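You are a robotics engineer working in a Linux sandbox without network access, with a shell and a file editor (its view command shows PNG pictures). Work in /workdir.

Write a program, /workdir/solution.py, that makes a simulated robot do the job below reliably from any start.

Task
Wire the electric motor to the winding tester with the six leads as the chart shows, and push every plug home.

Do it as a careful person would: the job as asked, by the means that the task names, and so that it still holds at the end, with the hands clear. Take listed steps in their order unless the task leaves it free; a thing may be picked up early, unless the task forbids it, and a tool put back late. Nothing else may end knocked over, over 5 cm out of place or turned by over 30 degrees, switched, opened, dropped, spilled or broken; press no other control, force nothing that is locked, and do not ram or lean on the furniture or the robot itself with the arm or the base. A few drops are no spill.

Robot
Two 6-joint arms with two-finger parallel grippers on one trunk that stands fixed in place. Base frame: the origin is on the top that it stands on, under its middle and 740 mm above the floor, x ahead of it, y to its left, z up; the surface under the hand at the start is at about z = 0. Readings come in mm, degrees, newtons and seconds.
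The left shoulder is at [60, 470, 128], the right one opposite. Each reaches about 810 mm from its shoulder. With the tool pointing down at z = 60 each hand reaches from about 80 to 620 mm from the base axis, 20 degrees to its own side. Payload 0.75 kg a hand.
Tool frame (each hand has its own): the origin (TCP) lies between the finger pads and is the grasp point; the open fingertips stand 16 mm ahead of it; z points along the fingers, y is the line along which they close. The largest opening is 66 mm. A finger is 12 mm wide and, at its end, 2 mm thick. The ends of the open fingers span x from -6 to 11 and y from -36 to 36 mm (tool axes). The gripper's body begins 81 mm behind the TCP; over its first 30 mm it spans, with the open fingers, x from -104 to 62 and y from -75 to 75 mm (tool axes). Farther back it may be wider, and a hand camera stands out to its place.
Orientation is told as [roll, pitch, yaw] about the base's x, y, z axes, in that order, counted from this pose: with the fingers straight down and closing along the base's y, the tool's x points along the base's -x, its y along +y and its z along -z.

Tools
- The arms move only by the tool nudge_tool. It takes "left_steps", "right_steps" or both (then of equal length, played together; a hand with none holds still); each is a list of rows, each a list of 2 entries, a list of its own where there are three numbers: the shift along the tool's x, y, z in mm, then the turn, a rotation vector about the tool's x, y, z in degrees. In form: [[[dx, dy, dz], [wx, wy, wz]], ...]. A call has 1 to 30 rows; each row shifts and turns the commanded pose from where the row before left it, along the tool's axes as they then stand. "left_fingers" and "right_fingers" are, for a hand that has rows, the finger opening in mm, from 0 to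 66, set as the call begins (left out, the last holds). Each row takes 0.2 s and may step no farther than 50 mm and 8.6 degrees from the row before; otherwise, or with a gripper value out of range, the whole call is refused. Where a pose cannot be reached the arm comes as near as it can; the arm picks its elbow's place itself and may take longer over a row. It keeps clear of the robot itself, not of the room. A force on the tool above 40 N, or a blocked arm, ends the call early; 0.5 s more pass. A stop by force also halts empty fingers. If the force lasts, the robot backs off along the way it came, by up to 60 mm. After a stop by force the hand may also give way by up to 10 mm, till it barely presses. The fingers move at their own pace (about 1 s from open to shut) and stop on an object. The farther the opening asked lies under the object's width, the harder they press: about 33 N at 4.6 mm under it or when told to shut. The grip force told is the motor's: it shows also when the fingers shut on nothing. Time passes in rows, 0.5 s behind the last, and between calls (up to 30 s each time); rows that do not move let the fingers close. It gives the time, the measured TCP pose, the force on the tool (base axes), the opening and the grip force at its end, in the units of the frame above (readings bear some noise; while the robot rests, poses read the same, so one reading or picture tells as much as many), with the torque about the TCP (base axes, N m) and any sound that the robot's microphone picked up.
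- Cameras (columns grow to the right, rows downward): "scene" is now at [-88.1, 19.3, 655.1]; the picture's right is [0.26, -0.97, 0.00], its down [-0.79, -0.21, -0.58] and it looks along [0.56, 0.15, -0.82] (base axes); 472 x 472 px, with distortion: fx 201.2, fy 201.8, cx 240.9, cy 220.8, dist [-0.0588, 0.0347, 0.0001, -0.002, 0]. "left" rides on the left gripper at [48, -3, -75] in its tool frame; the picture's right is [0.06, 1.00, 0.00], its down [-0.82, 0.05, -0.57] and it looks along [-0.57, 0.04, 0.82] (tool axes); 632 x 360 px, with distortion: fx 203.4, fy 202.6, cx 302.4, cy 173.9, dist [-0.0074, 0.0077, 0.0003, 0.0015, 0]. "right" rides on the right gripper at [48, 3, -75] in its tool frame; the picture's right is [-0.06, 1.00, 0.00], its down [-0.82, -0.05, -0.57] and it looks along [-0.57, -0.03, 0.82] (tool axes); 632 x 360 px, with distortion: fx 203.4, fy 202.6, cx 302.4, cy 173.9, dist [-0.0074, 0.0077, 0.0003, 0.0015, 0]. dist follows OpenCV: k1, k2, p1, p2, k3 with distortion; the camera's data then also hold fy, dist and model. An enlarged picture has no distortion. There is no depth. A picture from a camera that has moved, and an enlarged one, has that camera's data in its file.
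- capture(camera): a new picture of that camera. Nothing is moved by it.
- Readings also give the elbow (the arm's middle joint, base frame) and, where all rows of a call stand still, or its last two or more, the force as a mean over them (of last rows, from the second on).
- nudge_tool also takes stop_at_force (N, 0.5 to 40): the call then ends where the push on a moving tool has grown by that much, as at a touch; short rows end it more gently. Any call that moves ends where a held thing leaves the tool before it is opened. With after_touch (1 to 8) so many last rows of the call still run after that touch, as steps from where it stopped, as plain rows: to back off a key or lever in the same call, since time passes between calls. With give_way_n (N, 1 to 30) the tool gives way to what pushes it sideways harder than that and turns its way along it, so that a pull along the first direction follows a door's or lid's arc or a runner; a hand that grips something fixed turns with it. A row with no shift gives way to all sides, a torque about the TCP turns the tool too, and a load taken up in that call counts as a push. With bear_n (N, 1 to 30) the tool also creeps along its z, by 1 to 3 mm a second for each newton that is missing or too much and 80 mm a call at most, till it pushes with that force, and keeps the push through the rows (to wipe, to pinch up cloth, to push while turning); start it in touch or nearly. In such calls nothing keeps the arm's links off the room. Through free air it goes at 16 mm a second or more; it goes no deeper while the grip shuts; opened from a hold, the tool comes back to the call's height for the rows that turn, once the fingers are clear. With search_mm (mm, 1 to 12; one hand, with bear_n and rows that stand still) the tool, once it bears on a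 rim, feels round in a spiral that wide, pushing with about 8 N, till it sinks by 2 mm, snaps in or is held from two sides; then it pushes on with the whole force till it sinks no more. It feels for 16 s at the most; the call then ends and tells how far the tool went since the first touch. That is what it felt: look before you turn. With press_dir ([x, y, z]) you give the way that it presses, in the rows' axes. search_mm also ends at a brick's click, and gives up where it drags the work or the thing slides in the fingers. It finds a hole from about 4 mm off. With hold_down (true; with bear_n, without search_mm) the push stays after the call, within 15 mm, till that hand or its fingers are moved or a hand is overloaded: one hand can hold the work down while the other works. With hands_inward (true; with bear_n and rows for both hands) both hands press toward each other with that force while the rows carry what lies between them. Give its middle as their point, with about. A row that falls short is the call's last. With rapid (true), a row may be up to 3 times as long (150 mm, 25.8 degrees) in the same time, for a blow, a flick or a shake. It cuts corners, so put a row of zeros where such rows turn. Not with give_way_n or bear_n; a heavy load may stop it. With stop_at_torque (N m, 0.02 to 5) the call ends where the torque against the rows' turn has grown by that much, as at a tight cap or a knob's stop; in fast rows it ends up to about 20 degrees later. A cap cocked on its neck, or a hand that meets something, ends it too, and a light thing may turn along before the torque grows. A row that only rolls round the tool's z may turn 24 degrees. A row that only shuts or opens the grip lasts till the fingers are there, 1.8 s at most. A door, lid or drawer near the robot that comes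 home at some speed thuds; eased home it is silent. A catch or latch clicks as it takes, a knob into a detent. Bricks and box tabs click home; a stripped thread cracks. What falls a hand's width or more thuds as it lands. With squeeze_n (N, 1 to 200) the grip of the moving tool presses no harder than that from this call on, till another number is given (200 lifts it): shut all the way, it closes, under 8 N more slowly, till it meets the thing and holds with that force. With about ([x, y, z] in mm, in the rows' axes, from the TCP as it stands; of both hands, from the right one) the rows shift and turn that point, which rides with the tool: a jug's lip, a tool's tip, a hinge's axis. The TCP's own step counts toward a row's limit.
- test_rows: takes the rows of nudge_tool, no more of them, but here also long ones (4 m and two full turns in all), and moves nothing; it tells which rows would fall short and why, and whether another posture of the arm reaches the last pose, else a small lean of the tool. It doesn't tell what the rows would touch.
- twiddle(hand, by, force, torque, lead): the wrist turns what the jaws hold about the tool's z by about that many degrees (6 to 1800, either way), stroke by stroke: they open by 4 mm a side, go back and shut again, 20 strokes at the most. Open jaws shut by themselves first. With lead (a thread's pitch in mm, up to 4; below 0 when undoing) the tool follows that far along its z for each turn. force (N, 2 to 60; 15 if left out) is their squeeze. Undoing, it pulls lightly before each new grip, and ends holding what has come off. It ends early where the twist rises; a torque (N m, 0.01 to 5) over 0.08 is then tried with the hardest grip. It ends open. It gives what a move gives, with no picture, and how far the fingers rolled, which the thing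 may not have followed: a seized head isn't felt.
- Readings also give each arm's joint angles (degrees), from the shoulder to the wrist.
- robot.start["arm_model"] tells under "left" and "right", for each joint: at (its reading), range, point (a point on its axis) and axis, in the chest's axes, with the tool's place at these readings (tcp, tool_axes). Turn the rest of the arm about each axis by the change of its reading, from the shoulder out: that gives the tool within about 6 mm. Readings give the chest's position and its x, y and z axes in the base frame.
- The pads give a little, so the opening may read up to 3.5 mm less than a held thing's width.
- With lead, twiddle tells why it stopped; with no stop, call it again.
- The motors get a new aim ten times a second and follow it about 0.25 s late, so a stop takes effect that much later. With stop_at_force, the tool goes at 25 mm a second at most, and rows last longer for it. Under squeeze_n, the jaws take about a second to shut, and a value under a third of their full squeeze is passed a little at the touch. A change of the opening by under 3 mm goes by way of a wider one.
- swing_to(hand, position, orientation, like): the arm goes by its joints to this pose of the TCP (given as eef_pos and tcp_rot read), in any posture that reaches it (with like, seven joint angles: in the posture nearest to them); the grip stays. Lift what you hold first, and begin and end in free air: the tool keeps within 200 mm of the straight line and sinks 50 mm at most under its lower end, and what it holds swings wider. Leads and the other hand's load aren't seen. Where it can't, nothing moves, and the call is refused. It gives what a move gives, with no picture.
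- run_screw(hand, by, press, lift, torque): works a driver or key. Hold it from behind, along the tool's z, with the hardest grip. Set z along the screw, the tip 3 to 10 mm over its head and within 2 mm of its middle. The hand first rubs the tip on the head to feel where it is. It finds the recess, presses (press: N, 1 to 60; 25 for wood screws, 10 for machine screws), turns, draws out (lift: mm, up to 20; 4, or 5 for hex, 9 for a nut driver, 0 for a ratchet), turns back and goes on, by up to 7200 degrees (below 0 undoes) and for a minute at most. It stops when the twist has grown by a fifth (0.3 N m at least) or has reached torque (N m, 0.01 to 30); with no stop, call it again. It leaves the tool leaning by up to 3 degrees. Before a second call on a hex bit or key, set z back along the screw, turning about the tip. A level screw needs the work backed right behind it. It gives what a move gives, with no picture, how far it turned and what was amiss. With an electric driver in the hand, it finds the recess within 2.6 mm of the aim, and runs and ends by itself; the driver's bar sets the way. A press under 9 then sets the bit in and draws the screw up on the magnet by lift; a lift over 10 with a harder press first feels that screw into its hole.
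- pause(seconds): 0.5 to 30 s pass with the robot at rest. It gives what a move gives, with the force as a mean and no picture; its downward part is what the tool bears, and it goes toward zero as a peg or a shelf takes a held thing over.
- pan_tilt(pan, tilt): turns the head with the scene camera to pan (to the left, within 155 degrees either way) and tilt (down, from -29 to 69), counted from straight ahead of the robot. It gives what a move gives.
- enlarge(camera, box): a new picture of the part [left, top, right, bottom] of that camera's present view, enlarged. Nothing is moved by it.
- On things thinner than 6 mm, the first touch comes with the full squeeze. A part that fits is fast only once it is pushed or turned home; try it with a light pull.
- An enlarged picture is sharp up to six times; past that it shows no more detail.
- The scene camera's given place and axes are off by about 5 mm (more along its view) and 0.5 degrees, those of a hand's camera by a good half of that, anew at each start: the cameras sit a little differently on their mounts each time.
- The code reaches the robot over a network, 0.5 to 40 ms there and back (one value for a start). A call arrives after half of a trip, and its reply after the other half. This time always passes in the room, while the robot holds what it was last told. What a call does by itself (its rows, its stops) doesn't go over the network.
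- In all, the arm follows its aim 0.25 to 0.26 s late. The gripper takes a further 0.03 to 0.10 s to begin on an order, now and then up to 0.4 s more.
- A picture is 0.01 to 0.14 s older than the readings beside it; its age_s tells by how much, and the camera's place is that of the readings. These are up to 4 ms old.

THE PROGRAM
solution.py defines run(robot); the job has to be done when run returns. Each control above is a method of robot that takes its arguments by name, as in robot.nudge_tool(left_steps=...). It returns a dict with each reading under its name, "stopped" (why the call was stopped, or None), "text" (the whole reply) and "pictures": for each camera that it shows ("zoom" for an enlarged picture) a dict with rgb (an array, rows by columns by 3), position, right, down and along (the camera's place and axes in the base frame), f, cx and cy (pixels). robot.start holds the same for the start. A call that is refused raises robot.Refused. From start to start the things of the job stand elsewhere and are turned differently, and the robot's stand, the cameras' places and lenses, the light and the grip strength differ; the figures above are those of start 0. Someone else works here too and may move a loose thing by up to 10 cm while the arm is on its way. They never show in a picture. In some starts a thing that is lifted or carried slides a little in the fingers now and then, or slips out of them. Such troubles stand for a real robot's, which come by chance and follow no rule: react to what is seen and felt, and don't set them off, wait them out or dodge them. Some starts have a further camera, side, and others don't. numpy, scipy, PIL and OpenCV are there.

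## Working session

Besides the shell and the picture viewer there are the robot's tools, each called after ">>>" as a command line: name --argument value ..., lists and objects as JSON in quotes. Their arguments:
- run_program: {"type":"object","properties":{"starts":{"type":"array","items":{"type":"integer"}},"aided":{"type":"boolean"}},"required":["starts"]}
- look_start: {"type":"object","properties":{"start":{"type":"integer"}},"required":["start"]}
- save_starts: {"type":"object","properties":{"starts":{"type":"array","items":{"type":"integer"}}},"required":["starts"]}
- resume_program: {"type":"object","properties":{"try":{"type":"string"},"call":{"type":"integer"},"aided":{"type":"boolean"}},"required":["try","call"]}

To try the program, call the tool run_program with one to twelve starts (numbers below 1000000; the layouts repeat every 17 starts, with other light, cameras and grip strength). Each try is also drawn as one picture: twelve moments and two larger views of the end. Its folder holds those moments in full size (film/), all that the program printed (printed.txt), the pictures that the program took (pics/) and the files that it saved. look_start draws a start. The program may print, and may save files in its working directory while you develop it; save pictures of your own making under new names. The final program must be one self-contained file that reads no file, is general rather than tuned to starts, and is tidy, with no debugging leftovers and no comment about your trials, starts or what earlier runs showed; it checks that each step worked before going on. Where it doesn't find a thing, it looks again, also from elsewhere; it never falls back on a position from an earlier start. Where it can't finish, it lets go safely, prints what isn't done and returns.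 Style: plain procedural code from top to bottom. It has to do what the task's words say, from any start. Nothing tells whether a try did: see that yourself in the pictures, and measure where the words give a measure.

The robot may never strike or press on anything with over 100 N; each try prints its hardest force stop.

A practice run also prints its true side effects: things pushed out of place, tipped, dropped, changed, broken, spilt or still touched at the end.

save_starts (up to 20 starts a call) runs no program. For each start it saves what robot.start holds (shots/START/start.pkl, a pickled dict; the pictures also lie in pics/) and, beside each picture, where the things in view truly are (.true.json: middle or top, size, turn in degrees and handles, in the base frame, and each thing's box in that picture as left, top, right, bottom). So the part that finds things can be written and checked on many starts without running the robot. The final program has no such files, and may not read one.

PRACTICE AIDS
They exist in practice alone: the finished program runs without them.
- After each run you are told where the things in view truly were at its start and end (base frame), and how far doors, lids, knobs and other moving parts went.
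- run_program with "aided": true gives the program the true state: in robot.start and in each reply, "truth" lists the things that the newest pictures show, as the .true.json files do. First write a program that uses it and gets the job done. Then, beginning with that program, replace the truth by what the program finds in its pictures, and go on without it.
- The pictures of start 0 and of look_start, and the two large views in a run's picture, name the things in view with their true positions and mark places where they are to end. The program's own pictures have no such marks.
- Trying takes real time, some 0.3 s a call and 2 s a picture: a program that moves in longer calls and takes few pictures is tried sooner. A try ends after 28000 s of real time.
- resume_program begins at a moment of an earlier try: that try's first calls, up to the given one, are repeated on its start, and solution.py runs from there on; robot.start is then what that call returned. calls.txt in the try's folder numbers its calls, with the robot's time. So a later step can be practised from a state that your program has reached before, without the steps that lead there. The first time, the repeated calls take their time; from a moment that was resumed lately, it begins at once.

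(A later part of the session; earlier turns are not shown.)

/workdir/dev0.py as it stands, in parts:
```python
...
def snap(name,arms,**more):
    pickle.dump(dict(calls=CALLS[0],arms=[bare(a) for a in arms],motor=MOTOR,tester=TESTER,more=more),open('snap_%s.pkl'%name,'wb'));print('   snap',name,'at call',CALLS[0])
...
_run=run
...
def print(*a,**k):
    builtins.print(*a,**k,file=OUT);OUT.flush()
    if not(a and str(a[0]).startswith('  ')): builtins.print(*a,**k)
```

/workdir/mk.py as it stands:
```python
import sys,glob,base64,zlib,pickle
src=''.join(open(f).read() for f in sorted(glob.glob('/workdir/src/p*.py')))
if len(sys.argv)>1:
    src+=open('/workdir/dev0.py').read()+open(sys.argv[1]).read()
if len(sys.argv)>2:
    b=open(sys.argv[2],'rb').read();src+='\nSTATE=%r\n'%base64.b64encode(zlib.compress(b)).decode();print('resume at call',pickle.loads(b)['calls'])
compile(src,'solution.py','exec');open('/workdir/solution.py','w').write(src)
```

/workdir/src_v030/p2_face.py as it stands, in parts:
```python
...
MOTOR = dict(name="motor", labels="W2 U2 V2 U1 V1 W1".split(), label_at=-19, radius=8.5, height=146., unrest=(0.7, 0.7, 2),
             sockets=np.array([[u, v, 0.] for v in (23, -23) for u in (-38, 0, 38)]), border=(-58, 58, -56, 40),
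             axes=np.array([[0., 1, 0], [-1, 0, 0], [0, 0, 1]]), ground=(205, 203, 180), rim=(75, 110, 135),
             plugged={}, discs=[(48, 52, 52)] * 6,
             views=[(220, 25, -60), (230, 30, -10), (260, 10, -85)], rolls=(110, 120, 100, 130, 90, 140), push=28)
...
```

```bash
cd /workdir && cat src/p5*.py src/p6*.py
```

```text
# ---------------------------------------------------------------- seeing plugs

# The logarithm of each lead's colour over the table's.
COLOURS = dict(brown=(-0.72, -1.15, -1.5), red=(-0.24, -1.5, -1.6), black=(-1.65, -1.65, -1.6),
               yellow=(0., -0.2, -1.68), grey=(-0.55, -0.55, -0.52), blue=(-1.5, -0.96, -0.38))
# A plug's radius by the distance from the tip of its pin. A plug is given as its tip and the way it points.
PROFILE = np.array([(0, 1.1), (3, 2), (17.99, 2), (18, 4.9), (19, 6), *[(22 + 2 * i, 4 if i % 2 else 6) for i in range(12)],
                    (48, 6), (51, 4), (62, 3)])
PIN = 18.


def hull_mask(pic, bodies):
    """The pixels covered by convex bodies, each given by points."""
    mask = np.zeros(pic["image"].shape[:2], np.uint8)
    for points in bodies:
        hull = cv2.convexHull(np.clip(project(pic, points) * 8, -1e6, 1e6).astype(np.int32))
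        cv2.fillConvexPoly(mask, hull, 255, cv2.LINE_8, 3)
    return mask


def hidden_by(arm, pic, bulk):
    """The pixels that the fingers, what they hold and these boxes cover."""
    place, axes = pose(arm)
    finger = (FINGER[:-4] + [0, arm["width"] / 2, 0]) * [1.1, 1, 1] + [0, 0, 2]
    bodies = [finger, finger * [1, -1, 1]]
    if "plug" in arm:
        tip, way = arm["plug"]
        bodies.append(np.vstack([tip - length * way + [0, y, 0] for length in (0, 80) for y in (-7, 7)]))
    return hull_mask(pic, [place + body @ axes.T for body in bodies]
                     + [face["place"] + box_points(box[:2], box[2:4], box[4:], 500) @ face["turned"].T for face, box in bulk])


def table_map(arm, pic, middle, size, scale):
    """The table from above in colours relative to its own, the part of it in sight, and the first pixel's place."""
    frame = (np.r_[middle[:2], 6], np.array([1., 0, 0]), np.array([0., 1, 0]), size, scale)
    free = plane_view(pic, *frame, 255 - hidden_by(arm, pic, BULK + plugged_bulk(44)))[0] == 255
    view, corner = plane_view(pic, *frame, cv2.GaussianBlur(pic["image"], (0, 0), 0.35 * scale_at(pic, middle) / scale))
    small = cv2.resize(view * free[..., None], None, fx=0.4 / scale, fy=0.4 / scale, interpolation=cv2.INTER_AREA)
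    small = cv2.morphologyEx(cv2.medianBlur(small, 5), cv2.MORPH_CLOSE, np.ones((15, 15), np.uint8))
    ground = cv2.resize(cv2.blur(small, (5, 5)), view.shape[1::-1])
    return np.log((view + 4) / (ground + 4)), free, corner


def likeness(shades, colour):
    wanted = np.array(COLOURS[colour], np.float32)
    hue, light = wanted - wanted.mean(), shades.mean(2)
    off_hue = np.linalg.norm(shades - light[..., None] - hue, axis=2) / (0.09 + 0.27 * np.linalg.norm(hue))
    off_light = (light - wanted.mean()) / (0.22 if colour == "grey" else 0.45)
    return np.exp(-0.5 * (off_hue**2 + off_light**2))


def plugs_on_table(plan, colour, scale):
    """Likely plugs of a colour in a table map, best first: score, middle and heading."""
    shades, free, corner = plan
    alike = cv2.GaussianBlur(likeness(shades, colour), (0, 0), 0.8 * scale) * free
    margin, step = int(50 * scale), round(1.4 * scale)
    filled, blocked = np.pad(alike, margin), np.pad(alike + 0.6 * ~free, margin, constant_values=0.6)
    rows, columns = np.array(np.nonzero(cv2.GaussianBlur(filled, (0, 0), 3.5 * scale)[::step, ::step] > 0.42)) * step
    if not len(rows):
        return []

    def mean(image, yaw, along, across):
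        x, y, _ = np.rint(about_z(yaw) @ (box_points(np.subtract(31, along), across, (0, 0), 3.5) * scale).T).astype(int)
        return image[rows[:, None] + y, columns[:, None] + x].mean(1)

    yaws, scores = np.arange(0, 360, 6), []
    for yaw in yaws:
        body = [mean(filled, yaw, along, across) for along in ((19, 29), (33, 47)) for across in ((-4, -1), (1, 4))]
        front = 0.7 * mean(blocked, yaw, (3, 12), (-5, 5)) + 0.5 * mean(blocked, yaw, (-13, -3), (-3, 3))
        flanks = sum(mean(blocked, yaw, (18, 68), (9 * side, 12 * side)) for side in (-1, 1)) / 2
        scores.append((np.min(body, 0) + np.mean(body, 0)) / 2 * np.sqrt(mean(filled, yaw, (50, 67), (-1, 1)))
                      * np.maximum(1 - front, 0) * (1 - 0.8 * flanks))
    best, found = np.max(scores, 0), []
    while best.max() > 0.2 and len(found) < 4:
        i = best.argmax()
        middle = corner + np.array([columns[i] - margin, rows[i] - margin, 0]) / scale
        found.append((best[i], middle, float(yaws[np.argmax(scores, 0)[i]])))
        best[np.hypot(rows - rows[i], columns - columns[i]) < 28 * scale] = 0
    return found


def plug_outline(pic, tip, way, count=160):
    """Points on the outline of a plug, their distances from its tip and their normals in the picture."""
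    side, a = unit(np.cross(way, pic["at"] - tip)), np.radians(np.arange(0, 360, 15))[:, None]
    ring = np.cos(a) * side + np.sin(a) * np.cross(way, side)
    lengths = np.union1d(PROFILE[:, 0], [7, 10, 13, 54, 58])
    rings = tip - lengths[:, None, None] * way + np.interp(lengths, *PROFILE.T)[:, None, None] * ring
    pixels, zoom = project(pic, rings), 10 / scale_at(pic, tip)
    first = pixels.min((0, 1)) - 2 / zoom
    drawn = (pixels - first) * zoom
    mask = np.zeros(np.minimum(drawn.max((0, 1))[::-1] + 3, 2000).astype(int), np.uint8)
    for pair in zip(drawn, drawn[1:]):
        cv2.fillConvexPoly(mask, cv2.convexHull(np.rint(np.vstack(pair) * 8).astype(np.int32)), 1, cv2.LINE_8, 3)
    border = max(cv2.findContours(mask, cv2.RETR_EXTERNAL, cv2.CHAIN_APPROX_NONE)[0], key=len)[:, 0].astype(float)
    picks = np.linspace(0, len(border), count, endpoint=False).astype(int)
    along = (np.roll(border, -4, 0) - np.roll(border, 4, 0))[picks]
    border = sum(np.roll(border, i, 0) for i in range(-2, 3))[picks] / 5
    nearest = np.linalg.norm(drawn.reshape(-1, 1, 2) - border, axis=2).argmin(0)
    depths = (rings.reshape(-1, 3)[nearest] - pic["at"]) @ pic["axes"][:, 2:]
    points = pic["at"] + depths * np.c_[(border / zoom + first - pic["middle"]) / pic["f"], np.ones(count)] @ pic["axes"].T
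    return points, lengths[nearest // len(ring)], np.c_[-along[:, 1], along[:, 0]] / np.linalg.norm(along, axis=1)[:, None]


def edge_field(pic, blur):
    """The edges of a picture, light or dark, as their strength along twice their direction."""
    image = cv2.GaussianBlur(np.log(pic["image"] + 12), (0, 0), blur)
    x, y = (cv2.Sobel(image, -1, *order) * blur / 8 for order in ((1, 0), (0, 1)))
    field = np.dstack([(x * x - y * y).mean(2), (2 * x * y).mean(2)])
    return field / (np.linalg.norm(field, axis=2, keepdims=True) + 0.012**2)**0.85


def edge_strength(field, pixels, normals):
    x, y = normals.T
    return (sample(field, pixels, 0) * np.c_[x * x - y * y, 2 * x * y]).sum(2)


def search_plug(pic, guesses, shifts, hidden):
    """Shift each guessed plug to where its outline lies best along the picture's edges. Gives scores and plugs, best first."""
    field, found = edge_field(pic, max(1, 0.4 * scale_at(pic, guesses[0][0]))), []
    for tip, way in guesses:
        points, lengths, normals = plug_outline(pic, tip, way, 100)
        shown = (lengths < 62) & ((lengths <= hidden[0]) | (lengths > hidden[1]))
        scores = edge_strength(field, project(pic, points[shown] + shifts[:, None]), normals[shown]).mean(1)
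        found.append((scores.max(), (tip + shifts[scores.argmax()], way)))
    return sorted(found, key=score_of, reverse=True)


def sharp_edges(pic, pixels, normals, reach):
    """Offsets along the normals of an outline to the sharpest edges near it, light or dark, and where there is one."""
    t = np.arange(-round(2 * reach) - 5, round(2 * reach) + 6) / 2
    lines = cv2.GaussianBlur(sample(pic["image"], pixels[:, None] + normals[:, None] * t[:, None], 0), (9, 5), 1.6, sigmaY=1.2)
    slope = np.linalg.norm((lines[:, 6:-4] - lines[:, 4:-6]) / (lines.mean(1, keepdims=True) + 12), axis=2)
    best = (slope * np.exp(-0.6 * (t[5:-5] / reach)**2)).argmax(1).clip(1, slope.shape[1] - 2)
    a, b, c = (slope[np.arange(len(best)), best + i] for i in (-1, 0, 1))
    return (t[5 + best] + 0.25 * np.clip((a - c) / np.minimum(a - 2 * b + c, -1e-6), -2, 2),
            (b > 0.03) & (b > 0.95 * np.maximum(a, c)))


def in_picture(pic, pixels, margin):
    return ((pixels > margin) & (pixels < np.subtract(pic["image"].shape[1::-1], margin + 1))).all(1)


def fit_plug(pic, tip, way, stiffness, hidden):
    """Fit a plug's outline to a picture. Gives the share of its outline that agrees, and the plug."""
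    pull = np.zeros(6)
    for reach in np.maximum(np.array([1.6, 1.2, 0.9, 0.6, 0.6]) * scale_at(pic, tip), 2):
        points, lengths, normals = plug_outline(pic, tip, way, 320)
        pixels = project(pic, points)
        shown = (lengths < 3) | (lengths >= PIN) & (lengths < 62) & ((lengths <= hidden[0]) | (lengths > hidden[1]))
        shown &= in_picture(pic, pixels, reach + 3)
        offsets, found = sharp_edges(pic, pixels, normals, reach)
        middle = tip - 31 * way
        step, agree = pose_step(pic, points, normals, offsets, found & shown, middle, max(0.7, reach / 3), stiffness, pull)
        way = turn(step[3:]) @ way
        tip, pull = middle + step[:3] + 31 * way, pull - step
    return agree.sum() / max(shown.sum(), 60), (tip, way)


# ---------------------------------------------------------------- finding and picking up plugs

SEARCH = dict(left=[(310, 270), (350, 420), (290, 110), (200, 300), (410, 270), (250, -30)],
              right=[(320, -150), (300, -300), (260, -50), (200, -240), (350, -390), (230, 70)])
ON_TABLE = np.diag([0.01, 0.01, 1, 0.1, 0.1, 0.01])
# To be plugged in, a plug is gripped at its body with the fingers tilted toward the pin.
# To be pulled or laid elsewhere, it is gripped at its neck with the fingers tilted toward the lead.
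BODY, NECK = 33., 57.
TILT = 28


def plug_colour(arm, pic, plug):
    shades, _, corner = table_map(arm, pic, plug[0] - 31 * plug[1], (160, 160), 2.)
    points = plug[0] - corner - box_points((20, 48), (-3, 3), (0, 0), 1.5) @ about_z(heading(plug[1])).T
    body = np.median(sample(shades, points[None, :, :2] * 2, 0), axis=1, keepdims=True)
    return max(COLOURS, key=lambda colour: likeness(body, colour)[0, 0])


def plug_on_table(pic, middle, yaws, pitches, along, across):
    """Search round a place on the table for a plug and fit it. Gives how well it fits, and the plug."""
    ways = [about_z(yaw) @ about_y(pitch)[:, 0] for yaw in yaws for pitch in pitches]
    shifts = box_points((-along, along), (-across, across), (0, 0), 1) @ about_z(yaws[0]).T
    sight = (pic["at"] - middle) / (pic["at"] - middle)[2]
    trials = search_plug(pic, [(middle + 31 * way + sight * 20 * abs(way[2]), way) for way in ways], shifts, (0, 0))
    share, plug = max((fit_plug(pic, *plug, ON_TABLE, (0, 0)) for _, plug in trials[:4]), key=score_of)
    print("   on table %.2f %.2f" % (trials[0][0], share), plug[0] - 31 * plug[1], round(heading(plug[1])), round(57 * plug[1][2]))
    return share, plug


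def overlook(arm, x, y):
    """Go to where the hand's camera has a good view of a part of the table, and map it."""
    target = np.array([x, y, 6.])
    for distance, yaw in product((440, 380, 320), arm["side"] * np.array([80, 50, 0, -80])):
        if travel(arm, view_posture(arm, target, distance, -8, yaw), 66):
            arm["plan"] = table_map(arm, picture(arm, target, 290), target, (640, 480), 1.)
            return arm["plan"]
    return None


def confirm_plug(arm, colour, middle, yaw):
    """Take a closer picture of what may be a plug of a colour. Gives how well it fits one, and the plug."""
    pic = picture(arm, middle, 90)
    share, plug = max((plug_on_table(pic, middle, yaw + flip + np.array([0, -8, -4, 4, 8]), (0, 12, -12), 24, 5)
                       for flip in (0, 180)), key=score_of)
    return share * (plug_colour(arm, pic, plug) == colour), plug


def find_plug(arm, colour):
    """Look over the table for a loose plug of a colour, on the arm's own side first."""
    best = (0.55, None)
    for x, y in SEARCH[arm["name"]]:
        plan = overlook(arm, x, y)
        for score, middle, yaw in plugs_on_table(plan, colour, 1.)[:3] if plan else []:
            print("   candidate %.2f" % score, middle, yaw)
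            best = max(best, confirm_plug(arm, colour, middle, yaw), key=score_of)
            if best[0] > 0.68:
                return best[1]
    return best[1]


def grasp_pose(plug, grip, tilt, lean, twist):
    """The pose that has the plug between the fingers and their lowest corner on what it lies on, and the way in."""
    way, half, press = (plug[1], 7.5, 0) if grip == BODY else (-plug[1], 3.5, 1.5)
    tilt -= np.clip(-np.degrees(way[2]), -12, 15)
    axes = tool_axes(heading(way) + twist, tilt, lean)
    spot, inward = plug[0] - grip * plug[1], axes @ about_y(tilt)[:, 2]
    floor = np.clip(spot[2] - 7.8, -1.5, max(0, spot[2] - 10.5)) - press
    lowest = min((axes @ (TIP + [0, y, 0]))[2] for y in (-half, half))
    return spot - inward * (spot[2] + lowest - floor) / inward[2], axes, inward


def plan_grasp(arm, plug, grip):
    """The most upright grasp that the arm can reach and the hand has room for: tilt, lean and twist."""
    if grip == BODY:
        grasps = product((TILT, 24, 34, 20), (0, 8, -8, 15, -15), (0, -10, 10))
    else:
        grasps = product((TILT, 18, 38, 8, -8), (0, *np.outer((10, 17, 24, 31, 38, 45), (1, -1)).ravel()), (0, -12, 12, -24, 24))
    for grasp in sorted(grasps, key=lambda g: abs(g[0] - TILT) * (2 if grip == BODY else 0.3) + abs(g[1]) + 1.3 * abs(g[2])):
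        place, axes, inward = grasp_pose(plug, grip, *grasp)
        if all(reachable(arm, place - back * inward, axes, 18, 6) for back in (0, 45)):
            return grasp
    return None


def free_spots(arm, plug):
    """Places near a plug, toward the middle of the table, where it would lie clear of other things, best first."""
    shades, free, corner = arm["plan"]
    bare = free & (np.abs(cv2.GaussianBlur(shades, (0, 0), 1)).max(2) < 0.25)
    clear, way = cv2.distanceTransform(bare.astype(np.uint8), cv2.DIST_L2, 3), np.array([0., arm["side"], 0])
    spots = []
    for shift in box_points((-200, 200), (-130, -10), (0, 0), 8) * [1, arm["side"], 0]:
        line = (plug[0] + shift) * [1, 1, 0] + 6 * UP - np.arange(0, 76, 5)[:, None] * way
        gap = sample(clear, (line - corner)[None, :, :2], 0).min()
        if room_at(line, BULK + plugged_bulk(50)) > 70:
            spots.append((min(gap, 20) - 0.04 * np.linalg.norm(shift), (line[0], way)))
    return [spot for _, spot in sorted(spots, key=score_of, reverse=True)[:30]] + [plug]


def see_held(arm, doubt=False):
    """Measure how the plug lies in the fingers. Gives the picture, or None if the plug isn't seen there."""
    place, axes = pose(arm)
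    tip, way = place + axes @ arm["plug"][0], axes @ arm["plug"][1]
    pic = picture(arm, tip - 25 * way, 56)
    frame = np.c_[way, axes[:, 1], np.cross(way, axes[:, 1])]
    stiffness = np.kron(np.eye(2), frame) @ np.diag([1, 0.3, 3, 1, 0.5, 0.5]) @ np.kron(np.eye(2), frame).T
    share, plug = fit_plug(pic, tip, way, stiffness, (19, 44))
    print("   held %.2f" % share, axes.T @ (plug[0] - place), axes.T @ plug[1] * 57.3, arm["plug"][0])
    if share < (0.85 if doubt else 0.68):
        ways = [turn(pitch * axes[:, 1]) @ way for pitch in range(-24, 25, 4)]
        trials = search_plug(pic, [(tip + BODY * (other - way), other) for other in ways],
                             box_points((-12, 12), (-2, 2), (-3, 3), 1) @ frame.T, (19, 44))
        share, plug = max([(share + 0.06, plug)] + [fit_plug(pic, *guess, stiffness, (19, 44)) for _, guess in trials[:4]], key=score_of)
        print("   held again %.2f" % share, axes.T @ (plug[0] - place), axes.T @ plug[1] * 57.3)
    if share < 0.55:
        return None
    arm["plug"] = axes.T @ (plug[0] - place), axes.T @ plug[1]
    return pic


def holds(arm, grip=BODY):
    return (9 if grip == BODY else 4) < arm["width"] < 12.5


def across_plug(way):
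    """The direction, in the tool's axes, in which the fingers come onto a plug that points this way."""
    return unit(UP - way[2] * way)


def let_go(arm):
    """Open the fingers and draw them off the plug."""
    way = arm.pop("plug")[1]
    send(arm, [], 20, rest=3)
    place, axes = pose(arm)
    return slide(arm, place - 45 * axes @ across_plug(way), axes)


def take(arm, plug, colour, grip, anchor):
    """Shut the fingers on a plug that lies on the table and lift it. Its lead may be fixed at anchor."""
    grasp = plan_grasp(arm, plug, grip)
    print("   grasp", grip, grasp)
    if grasp is None:
        return False
    place, axes, inward = grasp_pose(plug, grip, *grasp)
    if not travel(arm, inverse(arm, place - 45 * inward, axes), 16 if grip == BODY else 12.5):
        return False
    middle = (plug[0] - 31 * plug[1]) * [1, 1, 0] + 6 * UP
    pic = picture(arm, middle, 55)
    share, plug = plug_on_table(pic, middle, heading(plug[1]) + np.array([0, -4, 4]), (0, -6, 6, -12, 12, -18, 18), 8, 8)
    place, axes, inward = grasp_pose(plug, grip, *grasp)
    if share < 0.5 or not settle(arm, place - 14 * inward, axes, TIP, inward, 0.8):
        return False
    slide(arm, place, axes, 5, free=False, stop_at_force=25)
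    send(arm, [], 0, rest=4)
    now, now_axes = pose(arm)
    way = about_y(grasp[0]) @ [-1 if grip == BODY else 1, 0, 0]
    arm["plug"], arm["anchor"] = (now_axes.T @ (plug[0] - grip * plug[1] - now) * [1, 0, 1] + grip * way, way), anchor
    print("   closed", arm["width"], now - place, arm["force"], plug_colour(arm, pic, plug))
    if holds(arm, grip) and slide(arm, place - 45 * inward - 10 * plug[1], axes, 15, rest=1) and holds(arm, grip):
        return True
    let_go(arm)
    return False


def put_down(arm, spots):
    """Lay the held plug on the table, at the first spot (a plug's tip and way) with room for the hand, and let go."""
    held_tip, held_way = arm["plug"]
    facing = -np.sign(held_way[0])
    tilt = facing * np.degrees(np.arcsin(held_way[2]))
    for (tip, way), lean, twist in product(spots, (0, 15, -15), (0, -25, 25)):
        axes = tool_axes(heading(facing * way) + twist, tilt, lean)
        place = tip - 31 * way - axes @ (held_tip - 31 * held_way)
        place[2] = 1.5 + max(6 - (axes @ held_tip)[2], -(hand_points(12) @ axes.T)[:, 2].min())
        if arm["width"] < 2:
            break
        if reachable(arm, place, axes, 20, 4) and travel(arm, inverse(arm, place + 25 * UP, axes)):
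            slide(arm, place, axes, 8, free=False, stop_at_force=15)
            break
    return let_go(arm)
```

```bash
cd /workdir && cat src/p7*.py src/p8*.py; cat e24.py; cat lg.sh
```

```text
# ---------------------------------------------------------------- plugging in

STIFFNESS = np.array([2.5, 4., 5., 1.8, 3.5, 0.25])     # of the joints, N m per degree
HOVER = 20                                              # a pin's distance from its socket while both are measured


def socket_of(face, index):
    """A socket's mouth and the way into it."""
    return face["place"] + face["turned"] @ face["sockets"][index], -face["turned"][:, 2]


def track_face(arm, face, pic):
    """Follow a face that may have been shifted on the table. Tells whether the picture shows it."""
    outline = face_outline(face)
    hidden = hidden_by(arm, pic, plugged_bulk(50))
    for searched in (False, True):
        guess = find_face(pic, face, face["place"], 0.5) if searched else (face["place"], face["turned"])
        if guess is None:
            break
        place, axes, agree = fit_outline(pic, outline, *guess, (5, 4, 3, 2, 1.2, 1.2), (0.05, 0.5))
        shown = sample(hidden, project(pic, place + outline[0] @ axes.T)[None], 255)[0] == 0
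        print("   face %.2f of %.2f" % (agree[shown].mean(), shown.mean()), place - face["place"], turn_of(axes @ face["turned"].T))
        if shown.mean() > 0.25 and agree[shown].mean() > 0.7:
            face["place"], face["turned"] = place, axes
            return True
    return False


def look_at_face(arm, face, first=0):
    """Look at a face and note where it stands. Gives the picture, or None."""
    for distance, tilt, yaw in np.roll(face["views"], -first, 0):
        if travel(arm, view_posture(arm, face["place"], distance, tilt, face_yaw(face) + yaw), None if "plug" in arm else 66):
            pic = picture(arm, face["place"], face["border"][1] + 50)
            if track_face(arm, face, pic):
                return pic
    return None


def plug_gap(face, index, pic):
    """How far the plug in a socket stands out from home, or None if none is seen there."""
    (mouth, into), axes = socket_of(face, index), face["turned"]
    home = mouth + PIN * into
    score, (tip, _) = search_plug(pic, [(home, into)], box_points((-1, 1), (-1, 1), (-2, 18), 0.5) @ axes.T, (-1, PIN - 1))[0]
    print("   gap %.2f" % score, (tip - home) @ axes)
    return (home - tip) @ into if score > 0.16 else None


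def find_socket(pic, face, index):
    """A socket's mouth as a close picture shows it, or None."""
    mouth, _ = socket_of(face, index)
    axes, scale = face["turned"], scale_at(pic, mouth)
    a = np.arange(90) * np.pi / 45
    ring = np.c_[np.cos(a), np.sin(a), 0 * a] @ axes.T
    points = np.vstack([mouth + radius * ring for radius in (face["radius"], 3.2, 2.5)])
    along = project(pic, points + 0.1 * np.cross(np.tile(ring, (3, 1)), axes[:, 2])) - project(pic, points)
    normals = np.c_[-along[:, 1], along[:, 0]] / np.linalg.norm(along, axis=1)[:, None]
    shifts = box_points((-5, 5), (-5, 5), (0, 0), 0.2) @ axes.T
    scores = edge_strength(edge_field(pic, max(1, 0.2 * scale)), project(pic, points + shifts[:, None]), normals).mean(1)
    print("   socket %.2f" % scores.max(), shifts[scores.argmax()] @ axes)
    if scores.max() < 0.12:
        return None
    mouth = mouth + shifts[scores.argmax()]
    for _ in range(2):
        points = mouth + face["radius"] * ring
        edges = sharp_edges(pic, project(pic, points), normals[:len(ring)], 0.5 * scale)
        step, agree = pose_step(pic, points, normals[:len(ring)], *edges, mouth, 0.5, np.diag([1, 1, 1, 1e4, 1e4, 1e4]), np.zeros(6))
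        print("   rim %.2f" % agree.mean(), step[:3] @ axes)
        mouth = mouth + step[:3]
    return mouth


def plan_push(arm, face, index, held):
    """The tool's axes in which a plug that is held like this can be pushed into a socket."""
    (tip, way), (mouth, into) = held, socket_of(face, index)
    inward = unit(np.cross([0, 1, 0], way))
    for roll in face["rolls"]:
        across = face["turned"] @ about_z(roll) @ [0, -1, 0]
        axes = np.c_[into, across, np.cross(into, across)] @ np.array([way, inward, np.cross(way, inward)])
        if all(reachable(arm, mouth + depth * into - axes @ tip, axes, 20, 2.5) for depth in (-HOVER, PIN)):
            print("   roll", roll)
            return axes
    return None


def strain(arm, q, point, force):
    """The lead of the joints' aims that makes a point of the tool push with a force."""
    place, axes, points, directions = links(arm, q)
    return np.cross(directions, place + axes @ point - points) @ force / 1000 / STIFFNESS


def stroke(arm, mouth, way, axes, goal, most, step=2.):
    """Drive the held plug's tip along a line through mouth, holding it on the line as the force grows.
    Ends at a snap, at the depth goal or where the force most(depth) brings it no farther; gives the depth."""
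    tip, aside, force, stalled = arm["plug"][0], np.zeros(3), 0., 0
    arm["heard"] = ""
    place, now_axes = pose(arm)
    depth = (place + now_axes @ tip - mouth) @ way
    for _ in range(40):
        if depth >= goal or stalled == 2 or "snap" in arm["heard"] or not holds(arm):
            break
        target = mouth + (depth + step) * way - axes @ tip
        q, led = (nearest_posture(arm, target + shift, axes, posture(arm)) for shift in (0, aside))
        if not send(arm, [aim_for(arm, led, q - posture(arm)) + strain(arm, q, tip, force * way)]):
            break
        place, now_axes = pose(arm)
        off = place + now_axes @ tip - mouth
        gain, depth = off @ way - depth, off @ way
        aside = np.clip(aside - 0.5 * (off - depth * way), -5, 5)
        stalled = stalled + 1 if force >= most(depth) and gain < 0.3 else 0
        print("   push %.1f" % force, off @ np.c_[axes[:, 1], np.cross(way, axes[:, 1]), way], aside, arm["force"] @ way, arm["heard"])
        force = np.clip(force + 1.5 * (step - gain), 0, most(depth))
    return depth


def align(arm, face, index, doubt):
    """Bring the held plug's tip just before a socket. Gives the mouth and the tool's axes, or None."""
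    mouth, into = socket_of(face, index)
    axes = plan_push(arm, face, index, arm["plug"])
    for _ in range(3):
        if axes is None or not settle(arm, mouth - HOVER * into - axes @ arm["plug"][0], axes, arm["plug"][0], into, 2.):
            return None
        before = arm["plug"][0]
        pic = see_held(arm, doubt) if holds(arm) else None
        mouth = None if pic is None else find_socket(pic, face, index)
        if mouth is None:
            return None
        axes, doubt = turn_onto(axes @ arm["plug"][1], into) @ axes, False
        if np.linalg.norm(arm["plug"][0] - before) < 2:
            break
    tip = arm["plug"][0]
    return (mouth, axes) if settle(arm, mouth - 5 * into - axes @ tip, axes, tip, into, 0.6) else None


def carry_to(arm, face, index):
    """Carry the held plug to a socket, looking on the way whether the tester still stands where it stood."""
    if face is TESTER and look_at_face(arm, face) is None or not holds(arm):
        return False
    axes, (mouth, into) = plan_push(arm, face, index, arm["plug"]), socket_of(face, index)
    return axes is not None and travel(arm, inverse(arm, mouth - HOVER * into - axes @ arm["plug"][0], axes)) and holds(arm)


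def plug_in(arm, face, index):
    """Push the held plug into a socket. Tells whether it went in; if not, it is still held, clear of the socket."""
    into = -face["turned"][:, 2]
    for attempt in range(3):
        aligned = align(arm, face, index, attempt > 0)
        if aligned is None:
            return False
        mouth, axes = aligned
        depth = stroke(arm, mouth, into, axes, PIN + 4, lambda depth: 7 if depth < 4 else face["push"])
        if "snap" in arm["heard"] or depth > PIN - 2 or depth > 8 and not holds(arm):
            send(arm, [aim_for(arm, posture(arm), 0)])
            return True
        stroke(arm, mouth, -into, axes, 6, lambda depth: 14, 3.)
    return False


def push_home(arm, face, index, gap):
    """Grip a plug that stands out of its socket and push it in."""
    way = about_y(TILT) @ [-1, 0, 0]
    held, (mouth, into) = (np.array([5., 0, 10.5]) + BODY * way, way), socket_of(face, index)
    colour = face["plugged"].pop(index)
    axes = plan_push(arm, face, index, held)
    face["plugged"][index] = colour
    if axes is None:
        return
    place, inward = mouth + (PIN - gap) * into - axes @ held[0], axes @ across_plug(way)
    if travel(arm, inverse(arm, place - 45 * inward, axes), 20) and settle(arm, place - 18 * inward, axes, TIP, inward, 1.):
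        slide(arm, place, axes, 6, stop_at_force=15)
        send(arm, [], 0, rest=4)
        arm["plug"], arm["anchor"] = held, None
        stroke(arm, mouth, into, axes, PIN + 4, lambda depth: face["push"])
        send(arm, [aim_for(arm, posture(arm), 0)])
        let_go(arm)


def check_plugs(arm, face, indices):
    """See that these plugs are home, push in what stands out and forget what is gone. Gives those that aren't home."""
    for attempt in range(4):
        pic = look_at_face(arm, face, attempt % 2)
        gaps = {index: plug_gap(face, index, pic) if pic else None for index in indices}
        indices = [index for index in indices if gaps[index] is None or gaps[index] > 3.5]
        if not indices:
            break
        for index in indices if attempt in (1, 2) else []:
            if gaps[index] is not None:
                push_home(arm, face, index, gaps[index])
    for index in indices if pic else []:
        if gaps[index] is None:
            del face["plugged"][index]
    return indices


# ---------------------------------------------------------------- a lead that the motor stands on

def loose_plugs(arm):
    """The colours of the plugs that lie on this arm's side, the farthest from the robot first."""
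    plans = [overlook(arm, x, y) for x, y in SEARCH[arm["name"]][:2]]
    seen = {colour: max((found for plan in plans if plan for found in plugs_on_table(plan, colour, 1.)),
                        key=score_of, default=(0, UP)) for colour in COLOURS}
    print("   seen", {c: (round(float(v[0]), 2), v[1][:2].round()) for c, v in seen.items()})
    return sorted(COLOURS, key=lambda colour: -seen[colour][1][0] * (seen[colour][0] > 0.3))


def motor_leans():
    print("   lean", np.degrees(np.arccos(MOTOR["turned"][2, 2])), MOTOR["place"], face_yaw(MOTOR))
    return MOTOR["turned"][2, 2] < np.cos(np.radians(0.85))


def neck_of(arm):
    place, axes = pose(arm)
    return place + axes @ (arm["plug"][0] - NECK * arm["plug"][1])


def pulling_pose(arm, spot, bearing):
    """The pose that holds a plug's neck over a spot while it pulls along a bearing."""
    axes = tool_axes(bearing - 180, TILT)
    return spot * [1, 1, 0] + 42 * UP - axes @ (arm["plug"][0] - NECK * arm["plug"][1]), axes


def draw_out(left, right):
    """With both ends of a lead in hand, peel it from under the motor's front foot, from left to right."""
    yaw, arms = face_yaw(MOTOR), (left, right)
    first, last = (MOTOR["place"] + MOTOR["turned"] @ [u, -65, -146] for u in (-45, 45))
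    bearings, pulls = (yaw + 208, yaw + 248), [about_z(yaw + bearing)[:, 0] for bearing in (226, 248)]
    spots = [None, last + (np.linalg.norm((neck_of(right) - last)[:2]) - 8) * pulls[1]]
    slide(right, *pulling_pose(right, spots[1], bearings[1]), free=False)
    leg = neck_of(left) - first
    for bearing in np.linspace(heading(leg) % 360 + 15, bearings[0], 6):
        spots[0] = first + (np.linalg.norm(leg[:2]) - 8 - 0.3 * (bearing - 90)) * about_z(bearing)[:, 0]
        slide(left, *pulling_pose(left, spots[0], bearing), free=False)
    while sum(np.linalg.norm(spot - last) for spot in spots) < 600 and all(holds(arm, NECK) for arm in arms):
        tensions = [-arm["force"] @ pull for arm, pull in zip(arms, pulls)]
        poses = [pulling_pose(arm, spot + 12 * pull, bearing) for arm, spot, pull, bearing in zip(arms, spots, pulls, bearings)]
        able = [i for i in np.argsort(np.add(tensions, (0, 3))) if reachable(arms[i], *poses[i], 6, 3)]
        print("   draw", round(sum(np.linalg.norm(spot - last) for spot in spots)), np.array(tensions), able, left["width"], right["width"])
        if not able or max(tensions) > 28 or not slide(arms[able[0]], *poses[able[0]], rest=2, free=False):
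            break
        spots[able[0]] = spots[able[0]] + 12 * pulls[able[0]]
        take_readings(arms[1 - able[0]], arms[able[0]]["reply"])


def free_lead(left, right, colour):
    """Take a lead by both ends, draw it from under the motor and lay it down clear of it."""
    spots = {}
    for arm in (right, left):
        for _ in range(3):
            plug = None if "plug" in arm else find_plug(arm, colour)
            if plug is not None and take(arm, plug, colour, NECK, None):
                spots[arm["name"]] = free_spots(arm, plug)
    if len(spots) == 2:
        draw_out(left, right)
        left["anchor"] = neck_of(right)
    for arm in (left, right):
        if "plug" in arm:
            put_down(arm, spots[arm["name"]])
    park(right)
    look_at_face(left, MOTOR)


def push_motor_to(arm, place, yaw):
    """Push the motor, by its front, back to where it stood."""
    axes, front = tool_axes(yaw, 40), np.array([10, -70, -88])
    start = MOTOR["place"] + MOTOR["turned"] @ (front - [0, 25, 0]) - 16 * axes[:, 2]
    if travel(arm, inverse(arm, start, axes), 44):
        slide(arm, place + about_z(yaw) @ MOTOR["axes"] @ front - 16 * axes[:, 2], axes, 6, free=False)
        slide(arm, start, axes)
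    look_at_face(arm, MOTOR)


def free_motor(left, right):
    """Where the motor leans, it stands on the hindmost lead: free that, and leave the motor in its place."""
    place, yaw = MOTOR["place"], face_yaw(MOTOR)
    for _ in range(3):
        if motor_leans():
            free_lead(left, right, loose_plugs(left)[0])
        if np.linalg.norm(MOTOR["place"] - place) > 25 or abs(face_yaw(MOTOR) - yaw) > 15:
            push_motor_to(left, place, yaw)


# ---------------------------------------------------------------- the job

# Each lead's sockets on the motor and on the tester, as the chart shows them.
CHART = dict(brown=("U1", "1"), red=("U2", "2"), black=("V1", "3"), yellow=("V2", "4"), grey=("W1", "5"), blue=("W2", "6"))
# The motor is wired from right to left, so that no plug is in the left hand's way.
MOTOR_ORDER = ("yellow", "grey", "red", "black", "blue", "brown")


def socket_index(face, colour):
    return face["labels"].index(CHART[colour][face is TESTER])


def anchor_of(colour):
    """Where a lead leaves its plug, if one of its ends is plugged in."""
    for face in (TESTER, MOTOR):
        if colour in face["plugged"].values():
            mouth, into = socket_of(face, socket_index(face, colour))
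            return mouth - 44 * into
    return None


def wire_end(arm, face, colour):
    """Put a loose plug of a lead into its socket on a face. A plug that is hard to get at is first laid elsewhere."""
    index, missed = socket_index(face, colour), 0
    for attempt in range(7):
        print("   ==", face["name"], colour, attempt)
        plug = find_plug(arm, colour)
        if plug is None:
            return False
        grip = NECK if missed == 2 or plan_grasp(arm, plug, BODY) is None else BODY
        missed = (missed + 1) % 3
        if not take(arm, plug, colour, grip, anchor_of(colour)):
            continue
        missed = 0
        if grip == BODY and see_held(arm) and carry_to(arm, face, index) and plug_in(arm, face, index):
            let_go(arm)
            face["plugged"][index] = colour
            check_plugs(arm, face, [index])
            if index in face["plugged"]:
                return True
        else:
            put_down(arm, free_spots(arm, plug))
            if grip == BODY:
                look_at_face(arm, face)
    return False


def run(robot):
    left, right = make_arms(robot)
    if not survey(left, right):
        print("Not done: the motor or the tester was not found, so no lead is plugged in.")
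        return
    free_motor(left, right)
    park(left)
    jobs = ((right, TESTER, loose_plugs(right)), (left, MOTOR, MOTOR_ORDER))
    for _ in range(3):
        for arm, face, order in jobs:
            for colour in 2 * list(order):
                if colour not in face["plugged"].values():
                    wire_end(arm, face, colour)
            park(arm)
        undone = []
        for arm, face, _ in jobs:
            loose = check_plugs(arm, face, list(face["plugged"]))
            undone += [f"{colour} at the {face['name']}" for colour in CHART
                       if colour not in face["plugged"].values() or socket_index(face, colour) in loose]
            park(arm)
        if len(TESTER["plugged"]) + len(MOTOR["plugged"]) == 12:
            break
    print("Not plugged home: " + ", ".join(undone) if undone else "All six leads are plugged home at both ends.")
def experiment(robot):
    L,R=make_arms(robot)
    survey(L,R);snap('survey',(L,R))
    print('lean %.2f'%motor_lean(),MOTOR['place'],TESTER['place'])
    seen=loose_plugs(R)
    for c in list(seen)+[c for c in CHART if c not in seen]:
        print(c,wire_end(R,TESTER,c),CALLS[0]);snap('t_'+c,(L,R))
    park(R)
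    look_at_face(L,MOTOR)
    for c in ('yellow','grey','red','black','blue','brown'):
        print(c,wire_end(L,MOTOR,c),CALLS[0]);snap('m_'+c,(L,R))
    park(L)
# lg.sh RUN from to : short log
sed -n "/$2/,/$3/p" runs/$1/out.txt | grep -v "rim \|roll" | sed 's/\[pic \([0-9]*\) call \([0-9]*\)\]/p\1c\2/; s/  */ /g; s/\(\.[0-9][0-9]\)[0-9]*/\1/g; s/np.int64//g' | awk '/^ p[0-9]/{printf "%s",$0;next}{print}' | cut -c1-140 | awk '/^ push/{n++; if(n%3==1||/snap/)print; next}{n=0;print}'
```

```bash
cd /workdir && cat > full.py <<'EOF'
ARMS=[]
_make_arms=make_arms
def make_arms(robot):
    ARMS[:]=_make_arms(robot);return tuple(ARMS)
_wire_end=wire_end
def wire_end(arm,face,colour):
    c0=CALLS[0];snap(face['name'][0]+'_'+colour+'_%d'%c0,ARMS)
    ok=_wire_end(arm,face,colour);print(face['name'][0],colour,int(ok),CALLS[0]-c0);return ok
_free_motor=free_motor
def free_motor(l,r):
    snap('survey',ARMS);_free_motor(l,r);snap('freed',ARMS)
    print('lean %.2f'%np.degrees(np.arccos(MOTOR["turned"][2,2])),CALLS[0])
def experiment(robot): _run(robot)
EOF
python mk.py full.py
```

```text
(no output)
```

>>> run_program --starts '[0,2,7,10]'

```text
start 0: the program ran to its end; ended at 677 s after 579 calls; force stops 0; side effects: none; picture: runs/032_start0/film.png
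truly, at the start (base frame, mm): grey lead middle [173.0, 109.0, 2.0]; grey plug middle [213.0, 387.0, 6.0], turned 171.0 degrees; grey plug middle [134.0, -169.0, 6.0], turned 170.0 degrees; red lead middle [219.0, 118.0, 2.0]; red plug middle [248.0, 397.0, 6.0], turned 173.0 degrees; red plug middle [190.0, -162.0, 6.0], turned 173.0 degrees; brown lead middle [284.0, 126.0, 2.0]; brown plug middle [293.0, 407.0, 6.0], turned 177.0 degrees; brown plug middle [277.0, -155.0, 6.0], turned 177.0 degrees; blue lead middle [324.0, 240.0, 2.0]; blue plug middle [337.0, 521.0, 6.0], turned 177.0 degrees; blue plug middle [314.0, -41.0, 6.0], turned 177.0 degrees; black lead middle [393.0, 23.0, 2.0]; black plug middle [358.0, 302.0, 6.0], turned -174.0 degrees; black plug middle [428.0, -256.0, 6.0], turned -174.0 degrees; yellow lead middle [438.0, 172.0, 3.0]
truly, at the end (base frame, mm): grey lead middle [398.0, 115.0, 96.0]; grey plug middle [475.0, 217.0, 159.0], turned -68.0 degrees; grey plug middle [410.0, -40.0, 45.0], turned -94.0 degrees; red lead middle [388.0, 209.0, 90.0]; red plug middle [519.0, 257.0, 159.0], turned -69.0 degrees; red plug middle [418.0, 71.0, 45.0], turned -94.0 degrees; brown lead middle [379.0, 146.0, 124.0]; brown plug middle [472.0, 293.0, 159.0], turned -7.0 degrees; brown plug middle [420.0, 107.0, 45.0], turned -95.0 degrees; blue lead middle [406.0, 116.0, 126.0]; blue plug middle [518.0, 294.0, 159.0], turned -24.0 degrees; blue plug middle [408.0, -77.0, 45.0], turned -95.0 degrees; black lead middle [390.0, 141.0, 79.0]; black plug middle [473.0, 255.0, 159.0], turned -22.0 degrees; black plug middle [416.0, 34.0, 45.0], turned -94.0 degrees; yellow lead middle [421.0, 117.0, 93.0]
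lean 0.17 93
t black 1 41
t yellow 1 38
t brown 1 41
t red 1 38
t grey 1 38
t blue 1 42
m yellow 1 48
m grey 1 41
m red 1 32
m black 1 35
m blue 1 40
m brown 1 39
All six leads are plugged home at both ends.

start 2: the program ran to its end; ended at 5715 s after 3774 calls; force stops 54, the hardest at 68 N; side effects: none; picture: runs/032_start2/film.png
truly, at the start (base frame, mm): grey lead middle [193.0, 131.0, 2.0]; grey plug middle [179.0, 412.0, 6.0], turned -178.0 degrees; grey plug middle [208.0, -149.0, 6.0], turned -178.0 degrees; red lead middle [239.0, 149.0, 2.0]; red plug middle [239.0, 430.0, 6.0], turned 179.0 degrees; red plug middle [240.0, -132.0, 6.0], turned 179.0 degrees; brown lead middle [284.0, 59.0, 2.0]; brown plug middle [286.0, 340.0, 6.0], turned 178.0 degrees; brown plug middle [283.0, -222.0, 6.0], turned 178.0 degrees; blue lead middle [317.0, 197.0, 2.0]; blue plug middle [322.0, 478.0, 6.0], turned 178.0 degrees; blue plug middle [314.0, -84.0, 6.0], turned 178.0 degrees; black lead middle [331.0, 75.0, 2.0]; black plug middle [344.0, 356.0, 6.0], turned 176.0 degrees; black plug middle [318.0, -206.0, 6.0], turned 176.0 degrees; yellow lead middle [433.0, 171.0, 3.0]
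truly, at the end (base frame, mm): grey lead middle [235.0, 170.0, 11.0]; grey plug middle [179.0, 419.0, 6.0], turned 169.0 degrees; grey plug middle [433.0, 2.0, 45.0], turned -119.0 degrees; red lead middle [307.0, 47.0, 14.0]; red plug middle [273.0, -101.0, 10.0], turned -163.0 degrees; red plug middle [485.0, 100.0, 45.0], turned -119.0 degrees; brown lead middle [313.0, 187.0, 19.0]; brown plug middle [324.0, 262.0, 6.0], turned 172.0 degrees; brown plug middle [502.0, 133.0, 45.0], turned 95.0 degrees; blue lead middle [371.0, 114.0, 46.0]; blue plug middle [431.0, 76.0, 46.0], turned 50.0 degrees; blue plug middle [414.0, -30.0, 45.0], turned -119.0 degrees; black lead middle [365.0, 226.0, 12.0]; black plug middle [479.0, 432.0, 7.0], turned -74.0 degrees; black plug middle [467.0, 68.0, 45.0], turned -120.0 degrees; yellow lead middle [417.0, 144.0, 23.0]
red one
left hand: stopped in row 2 (left hand): the force on the tool passed its limit at 54 N (the readings are from after the stop); the commanded pose is now the measured one
left hand: stopped in row 3 (left hand): the force on the tool passed its limit at 68 N (the readings are from after the stop); the commanded pose is now the measured one
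left hand: stopped in row 27 (left hand): the force on the tool passed its limit at 46 N (the readings are from after the stop); the commanded pose is now the measured one
left hand: stopped in row 2 (left hand): the force on the tool passed its limit at 58 N (the readings are from after the stop); the commanded pose is now the measured one
m brown 0 34
m yellow 0 12
left hand: stopped in row 1 (left hand): the force on the tool passed its limit at 52 N (the readings are from after the stop) (hand on the robot's body); the commanded pose is now the measured one
left hand: stopped in row 4 (left hand): the force on the tool passed its limit at 41 N (the readings are from after the stop) (hand on the robot's body); the commanded pose is now the measured one
m grey 0 177
m red 0 12
m blue 0 12
left hand: stopped in row 2 (left hand): the force on the tool passed its limit at 48 N (the readings are from after the stop); the commanded pose is now the measured one
left hand: stopped in row 10 (left hand): the force on the tool passed its limit at 43 N (the readings are from after the stop); the commanded pose is now the measured one
left hand: stopped in row 27 (left hand): the force on the tool passed its limit at 48 N (the readings are from after the stop); the commanded pose is now the measured one
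left hand: stopped in row 2 (left hand): the force on the tool passed its limit at 59 N (the readings are from after the stop); the commanded pose is now the measured one
left hand: stopped in row 10 (left hand): the force on the tool passed its limit at 44 N (the readings are from after the stop); the commanded pose is now the measured one
left hand: stopped in row 27 (left hand): the force on the tool passed its limit at 40 N (the readings are from after the stop); the commanded pose is now the measured one
left hand: stopped in row 9 (left hand): the force on the tool passed its limit at 40 N (the readings are from after the stop); the commanded pose is now the measured one
m brown 0 32
Not plugged home: brown at the motor, red at the motor, black at the motor, yellow at the motor, grey at the motor, blue at the motor

start 7: the program ran to its end; ended at 559 s after 493 calls; force stops 0; side effects: none; picture: runs/032_start7/film.png
truly, at the start (base frame, mm): grey lead middle [219.0, -27.0, 2.0]; grey plug middle [215.0, 254.0, 6.0], turned 179.0 degrees; grey plug middle [222.0, -308.0, 6.0], turned 179.0 degrees; red lead middle [304.0, 178.0, 3.0]; red plug middle [349.0, 455.0, 6.0], turned 170.0 degrees; red plug middle [260.0, -98.0, 6.0], turned 172.0 degrees; brown lead middle [289.0, -45.0, 4.0]; brown plug middle [284.0, 235.0, 6.0], turned -179.0 degrees; brown plug middle [297.0, -325.0, 6.0], turned -179.0 degrees; blue lead middle [288.0, 54.0, 3.0]; blue plug middle [276.0, 334.0, 6.0], turned -179.0 degrees; blue plug middle [302.0, -225.0, 6.0], turned -161.0 degrees; black lead middle [388.0, 56.0, 2.0]; black plug middle [430.0, 334.0, 6.0], turned 172.0 degrees; black plug middle [347.0, -222.0, 6.0], turned 171.0 degrees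; yellow lead middle [374.0, 94.0, 2.0]
truly, at the end (base frame, mm): grey lead middle [407.0, 5.0, 96.0]; grey plug middle [481.0, 112.0, 159.0], turned -68.0 degrees; grey plug middle [426.0, -156.0, 45.0], turned -97.0 degrees; red lead middle [387.0, 67.0, 108.0]; red plug middle [525.0, 152.0, 159.0], turned -69.0 degrees; red plug middle [440.0, -45.0, 45.0], turned -97.0 degrees; brown lead middle [392.0, 44.0, 104.0]; brown plug middle [478.0, 187.0, 159.0], turned -68.0 degrees; brown plug middle [444.0, -9.0, 45.0], turned -98.0 degrees; blue lead middle [418.0, 9.0, 119.0]; blue plug middle [523.0, 189.0, 159.0], turned -23.0 degrees; blue plug middle [422.0, -192.0, 45.0], turned -98.0 degrees; black lead middle [389.0, 44.0, 81.0]; black plug middle [479.0, 150.0, 159.0], turned -23.0 degrees; black plug middle [435.0, -82.0, 45.0], turned -98.0 degrees; yellow lead middle [416.0, 18.0, 83.0]
lean 0.20 23
t yellow 1 39
t black 1 38
t blue 1 40
t brown 1 51
t red 1 37
t grey 1 40
m yellow 1 36
m grey 1 36
m red 1 34
m black 1 34
m blue 1 35
m brown 1 37
All six leads are plugged home at both ends.

start 10: the program ran to its end; ended at 6814 s after 4511 calls; force stops 3, the hardest at 45 N; side effects: none; picture: runs/032_start10/film.png
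truly, at the start (base frame, mm): grey lead middle [210.0, 33.0, 2.0]; grey plug middle [198.0, 314.0, 6.0], turned -178.0 degrees; grey plug middle [223.0, -248.0, 6.0], turned -178.0 degrees; red lead middle [176.0, -2.0, 3.0]; red plug middle [246.0, 268.0, 6.0], turned 170.0 degrees; red plug middle [149.0, -277.0, 6.0], turned -178.0 degrees; brown lead middle [270.0, 8.0, 2.0]; brown plug middle [285.0, 289.0, 6.0], turned 176.0 degrees; brown plug middle [257.0, -272.0, 6.0], turned 176.0 degrees; blue lead middle [311.0, 76.0, 2.0]; blue plug middle [319.0, 356.0, 6.0], turned 179.0 degrees; blue plug middle [291.0, -204.0, 6.0], turned 173.0 degrees; black lead middle [334.0, -34.0, 2.0]; black plug middle [336.0, 245.0, 6.0], turned -174.0 degrees; black plug middle [315.0, -313.0, 6.0], turned 176.0 degrees; yellow lead middle [464.0, 143.0, 2.0]
truly, at the end (base frame, mm): grey lead middle [268.0, -74.0, 21.0]; grey plug middle [329.0, -72.0, 7.0], turned 166.0 degrees; grey plug middle [426.0, -129.0, 45.0], turned -92.0 degrees; red lead middle [224.0, -3.0, 15.0]; red plug middle [130.0, 104.0, 6.0], turned 85.0 degrees; red plug middle [429.0, -18.0, 45.0], turned -84.0 degrees; brown lead middle [282.0, -65.0, 18.0]; brown plug middle [272.0, -105.0, 6.0], turned 81.0 degrees; brown plug middle [430.0, 19.0, 45.0], turned 89.0 degrees; blue lead middle [293.0, -36.0, 21.0]; blue plug middle [255.0, 94.0, 6.0], turned -92.0 degrees; blue plug middle [426.0, -166.0, 45.0], turned -93.0 degrees; black lead middle [296.0, -41.0, 33.0]; black plug middle [313.0, -77.0, 11.0], turned -38.0 degrees; black plug middle [427.0, -55.0, 45.0], turned -91.0 degrees; yellow lead middle [276.0, -52.0, 24.0]
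left hand: stopped in row 22 (left hand): the held thing left the tool; the commanded pose is now the measured one
lean 1.85 211
t blue 1 37
t black 1 38
t yellow 0 138
t brown 1 40
t grey 1 37
t red 1 38
t yellow 0 13
left hand: stopped in row 1 (left hand): the force on the tool passed its limit at 40 N (the readings are from after the stop); the commanded pose is now the measured one
m yellow 0 193
m grey 0 250
m red 0 154
m black 0 169
left hand: stopped in row 5 (left hand): the held thing left the tool; the commanded pose is now the measured one
m blue 0 33
m brown 0 161
m yellow 0 205
m grey 0 25
m red 0 12
left hand: stopped in row 14 (left hand): the arm was blocked; the commanded pose is now the measured one
m black 0 121
m blue 1 102
m brown 0 177
t yellow 0 14
t yellow 0 14
m yellow 0 211
m grey 0 27
m red 0 12
m black 0 211
m brown 0 79
left hand: stopped in row 3 (left hand): the arm was blocked (arm near the robot's body); the commanded pose is now the measured one
left hand: stopped in row 2 (left hand): the force on the tool passed its limit at 41 N (the readings are from after the stop); the commanded pose is now the measured one
m yellow 0 151
m grey 0 236
m red 0 13
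m black 0 12
m brown 0 12
t yellow 0 92
t yellow 1 99
m yellow 0 92
m grey 0 275
m red 0 132
m black 0 136
m brown 0 12
m yellow 0 14
m grey 0 24
left hand: stopped in row 4 (left hand): the force on the tool passed its limit at 45 N (the readings are from after the stop); the commanded pose is now the measured one
m red 0 143
m black 0 185
m brown 0 90
Not plugged home: brown at the motor, red at the motor, black at the motor, yellow at the motor, grey at the motor, blue at the motor
```

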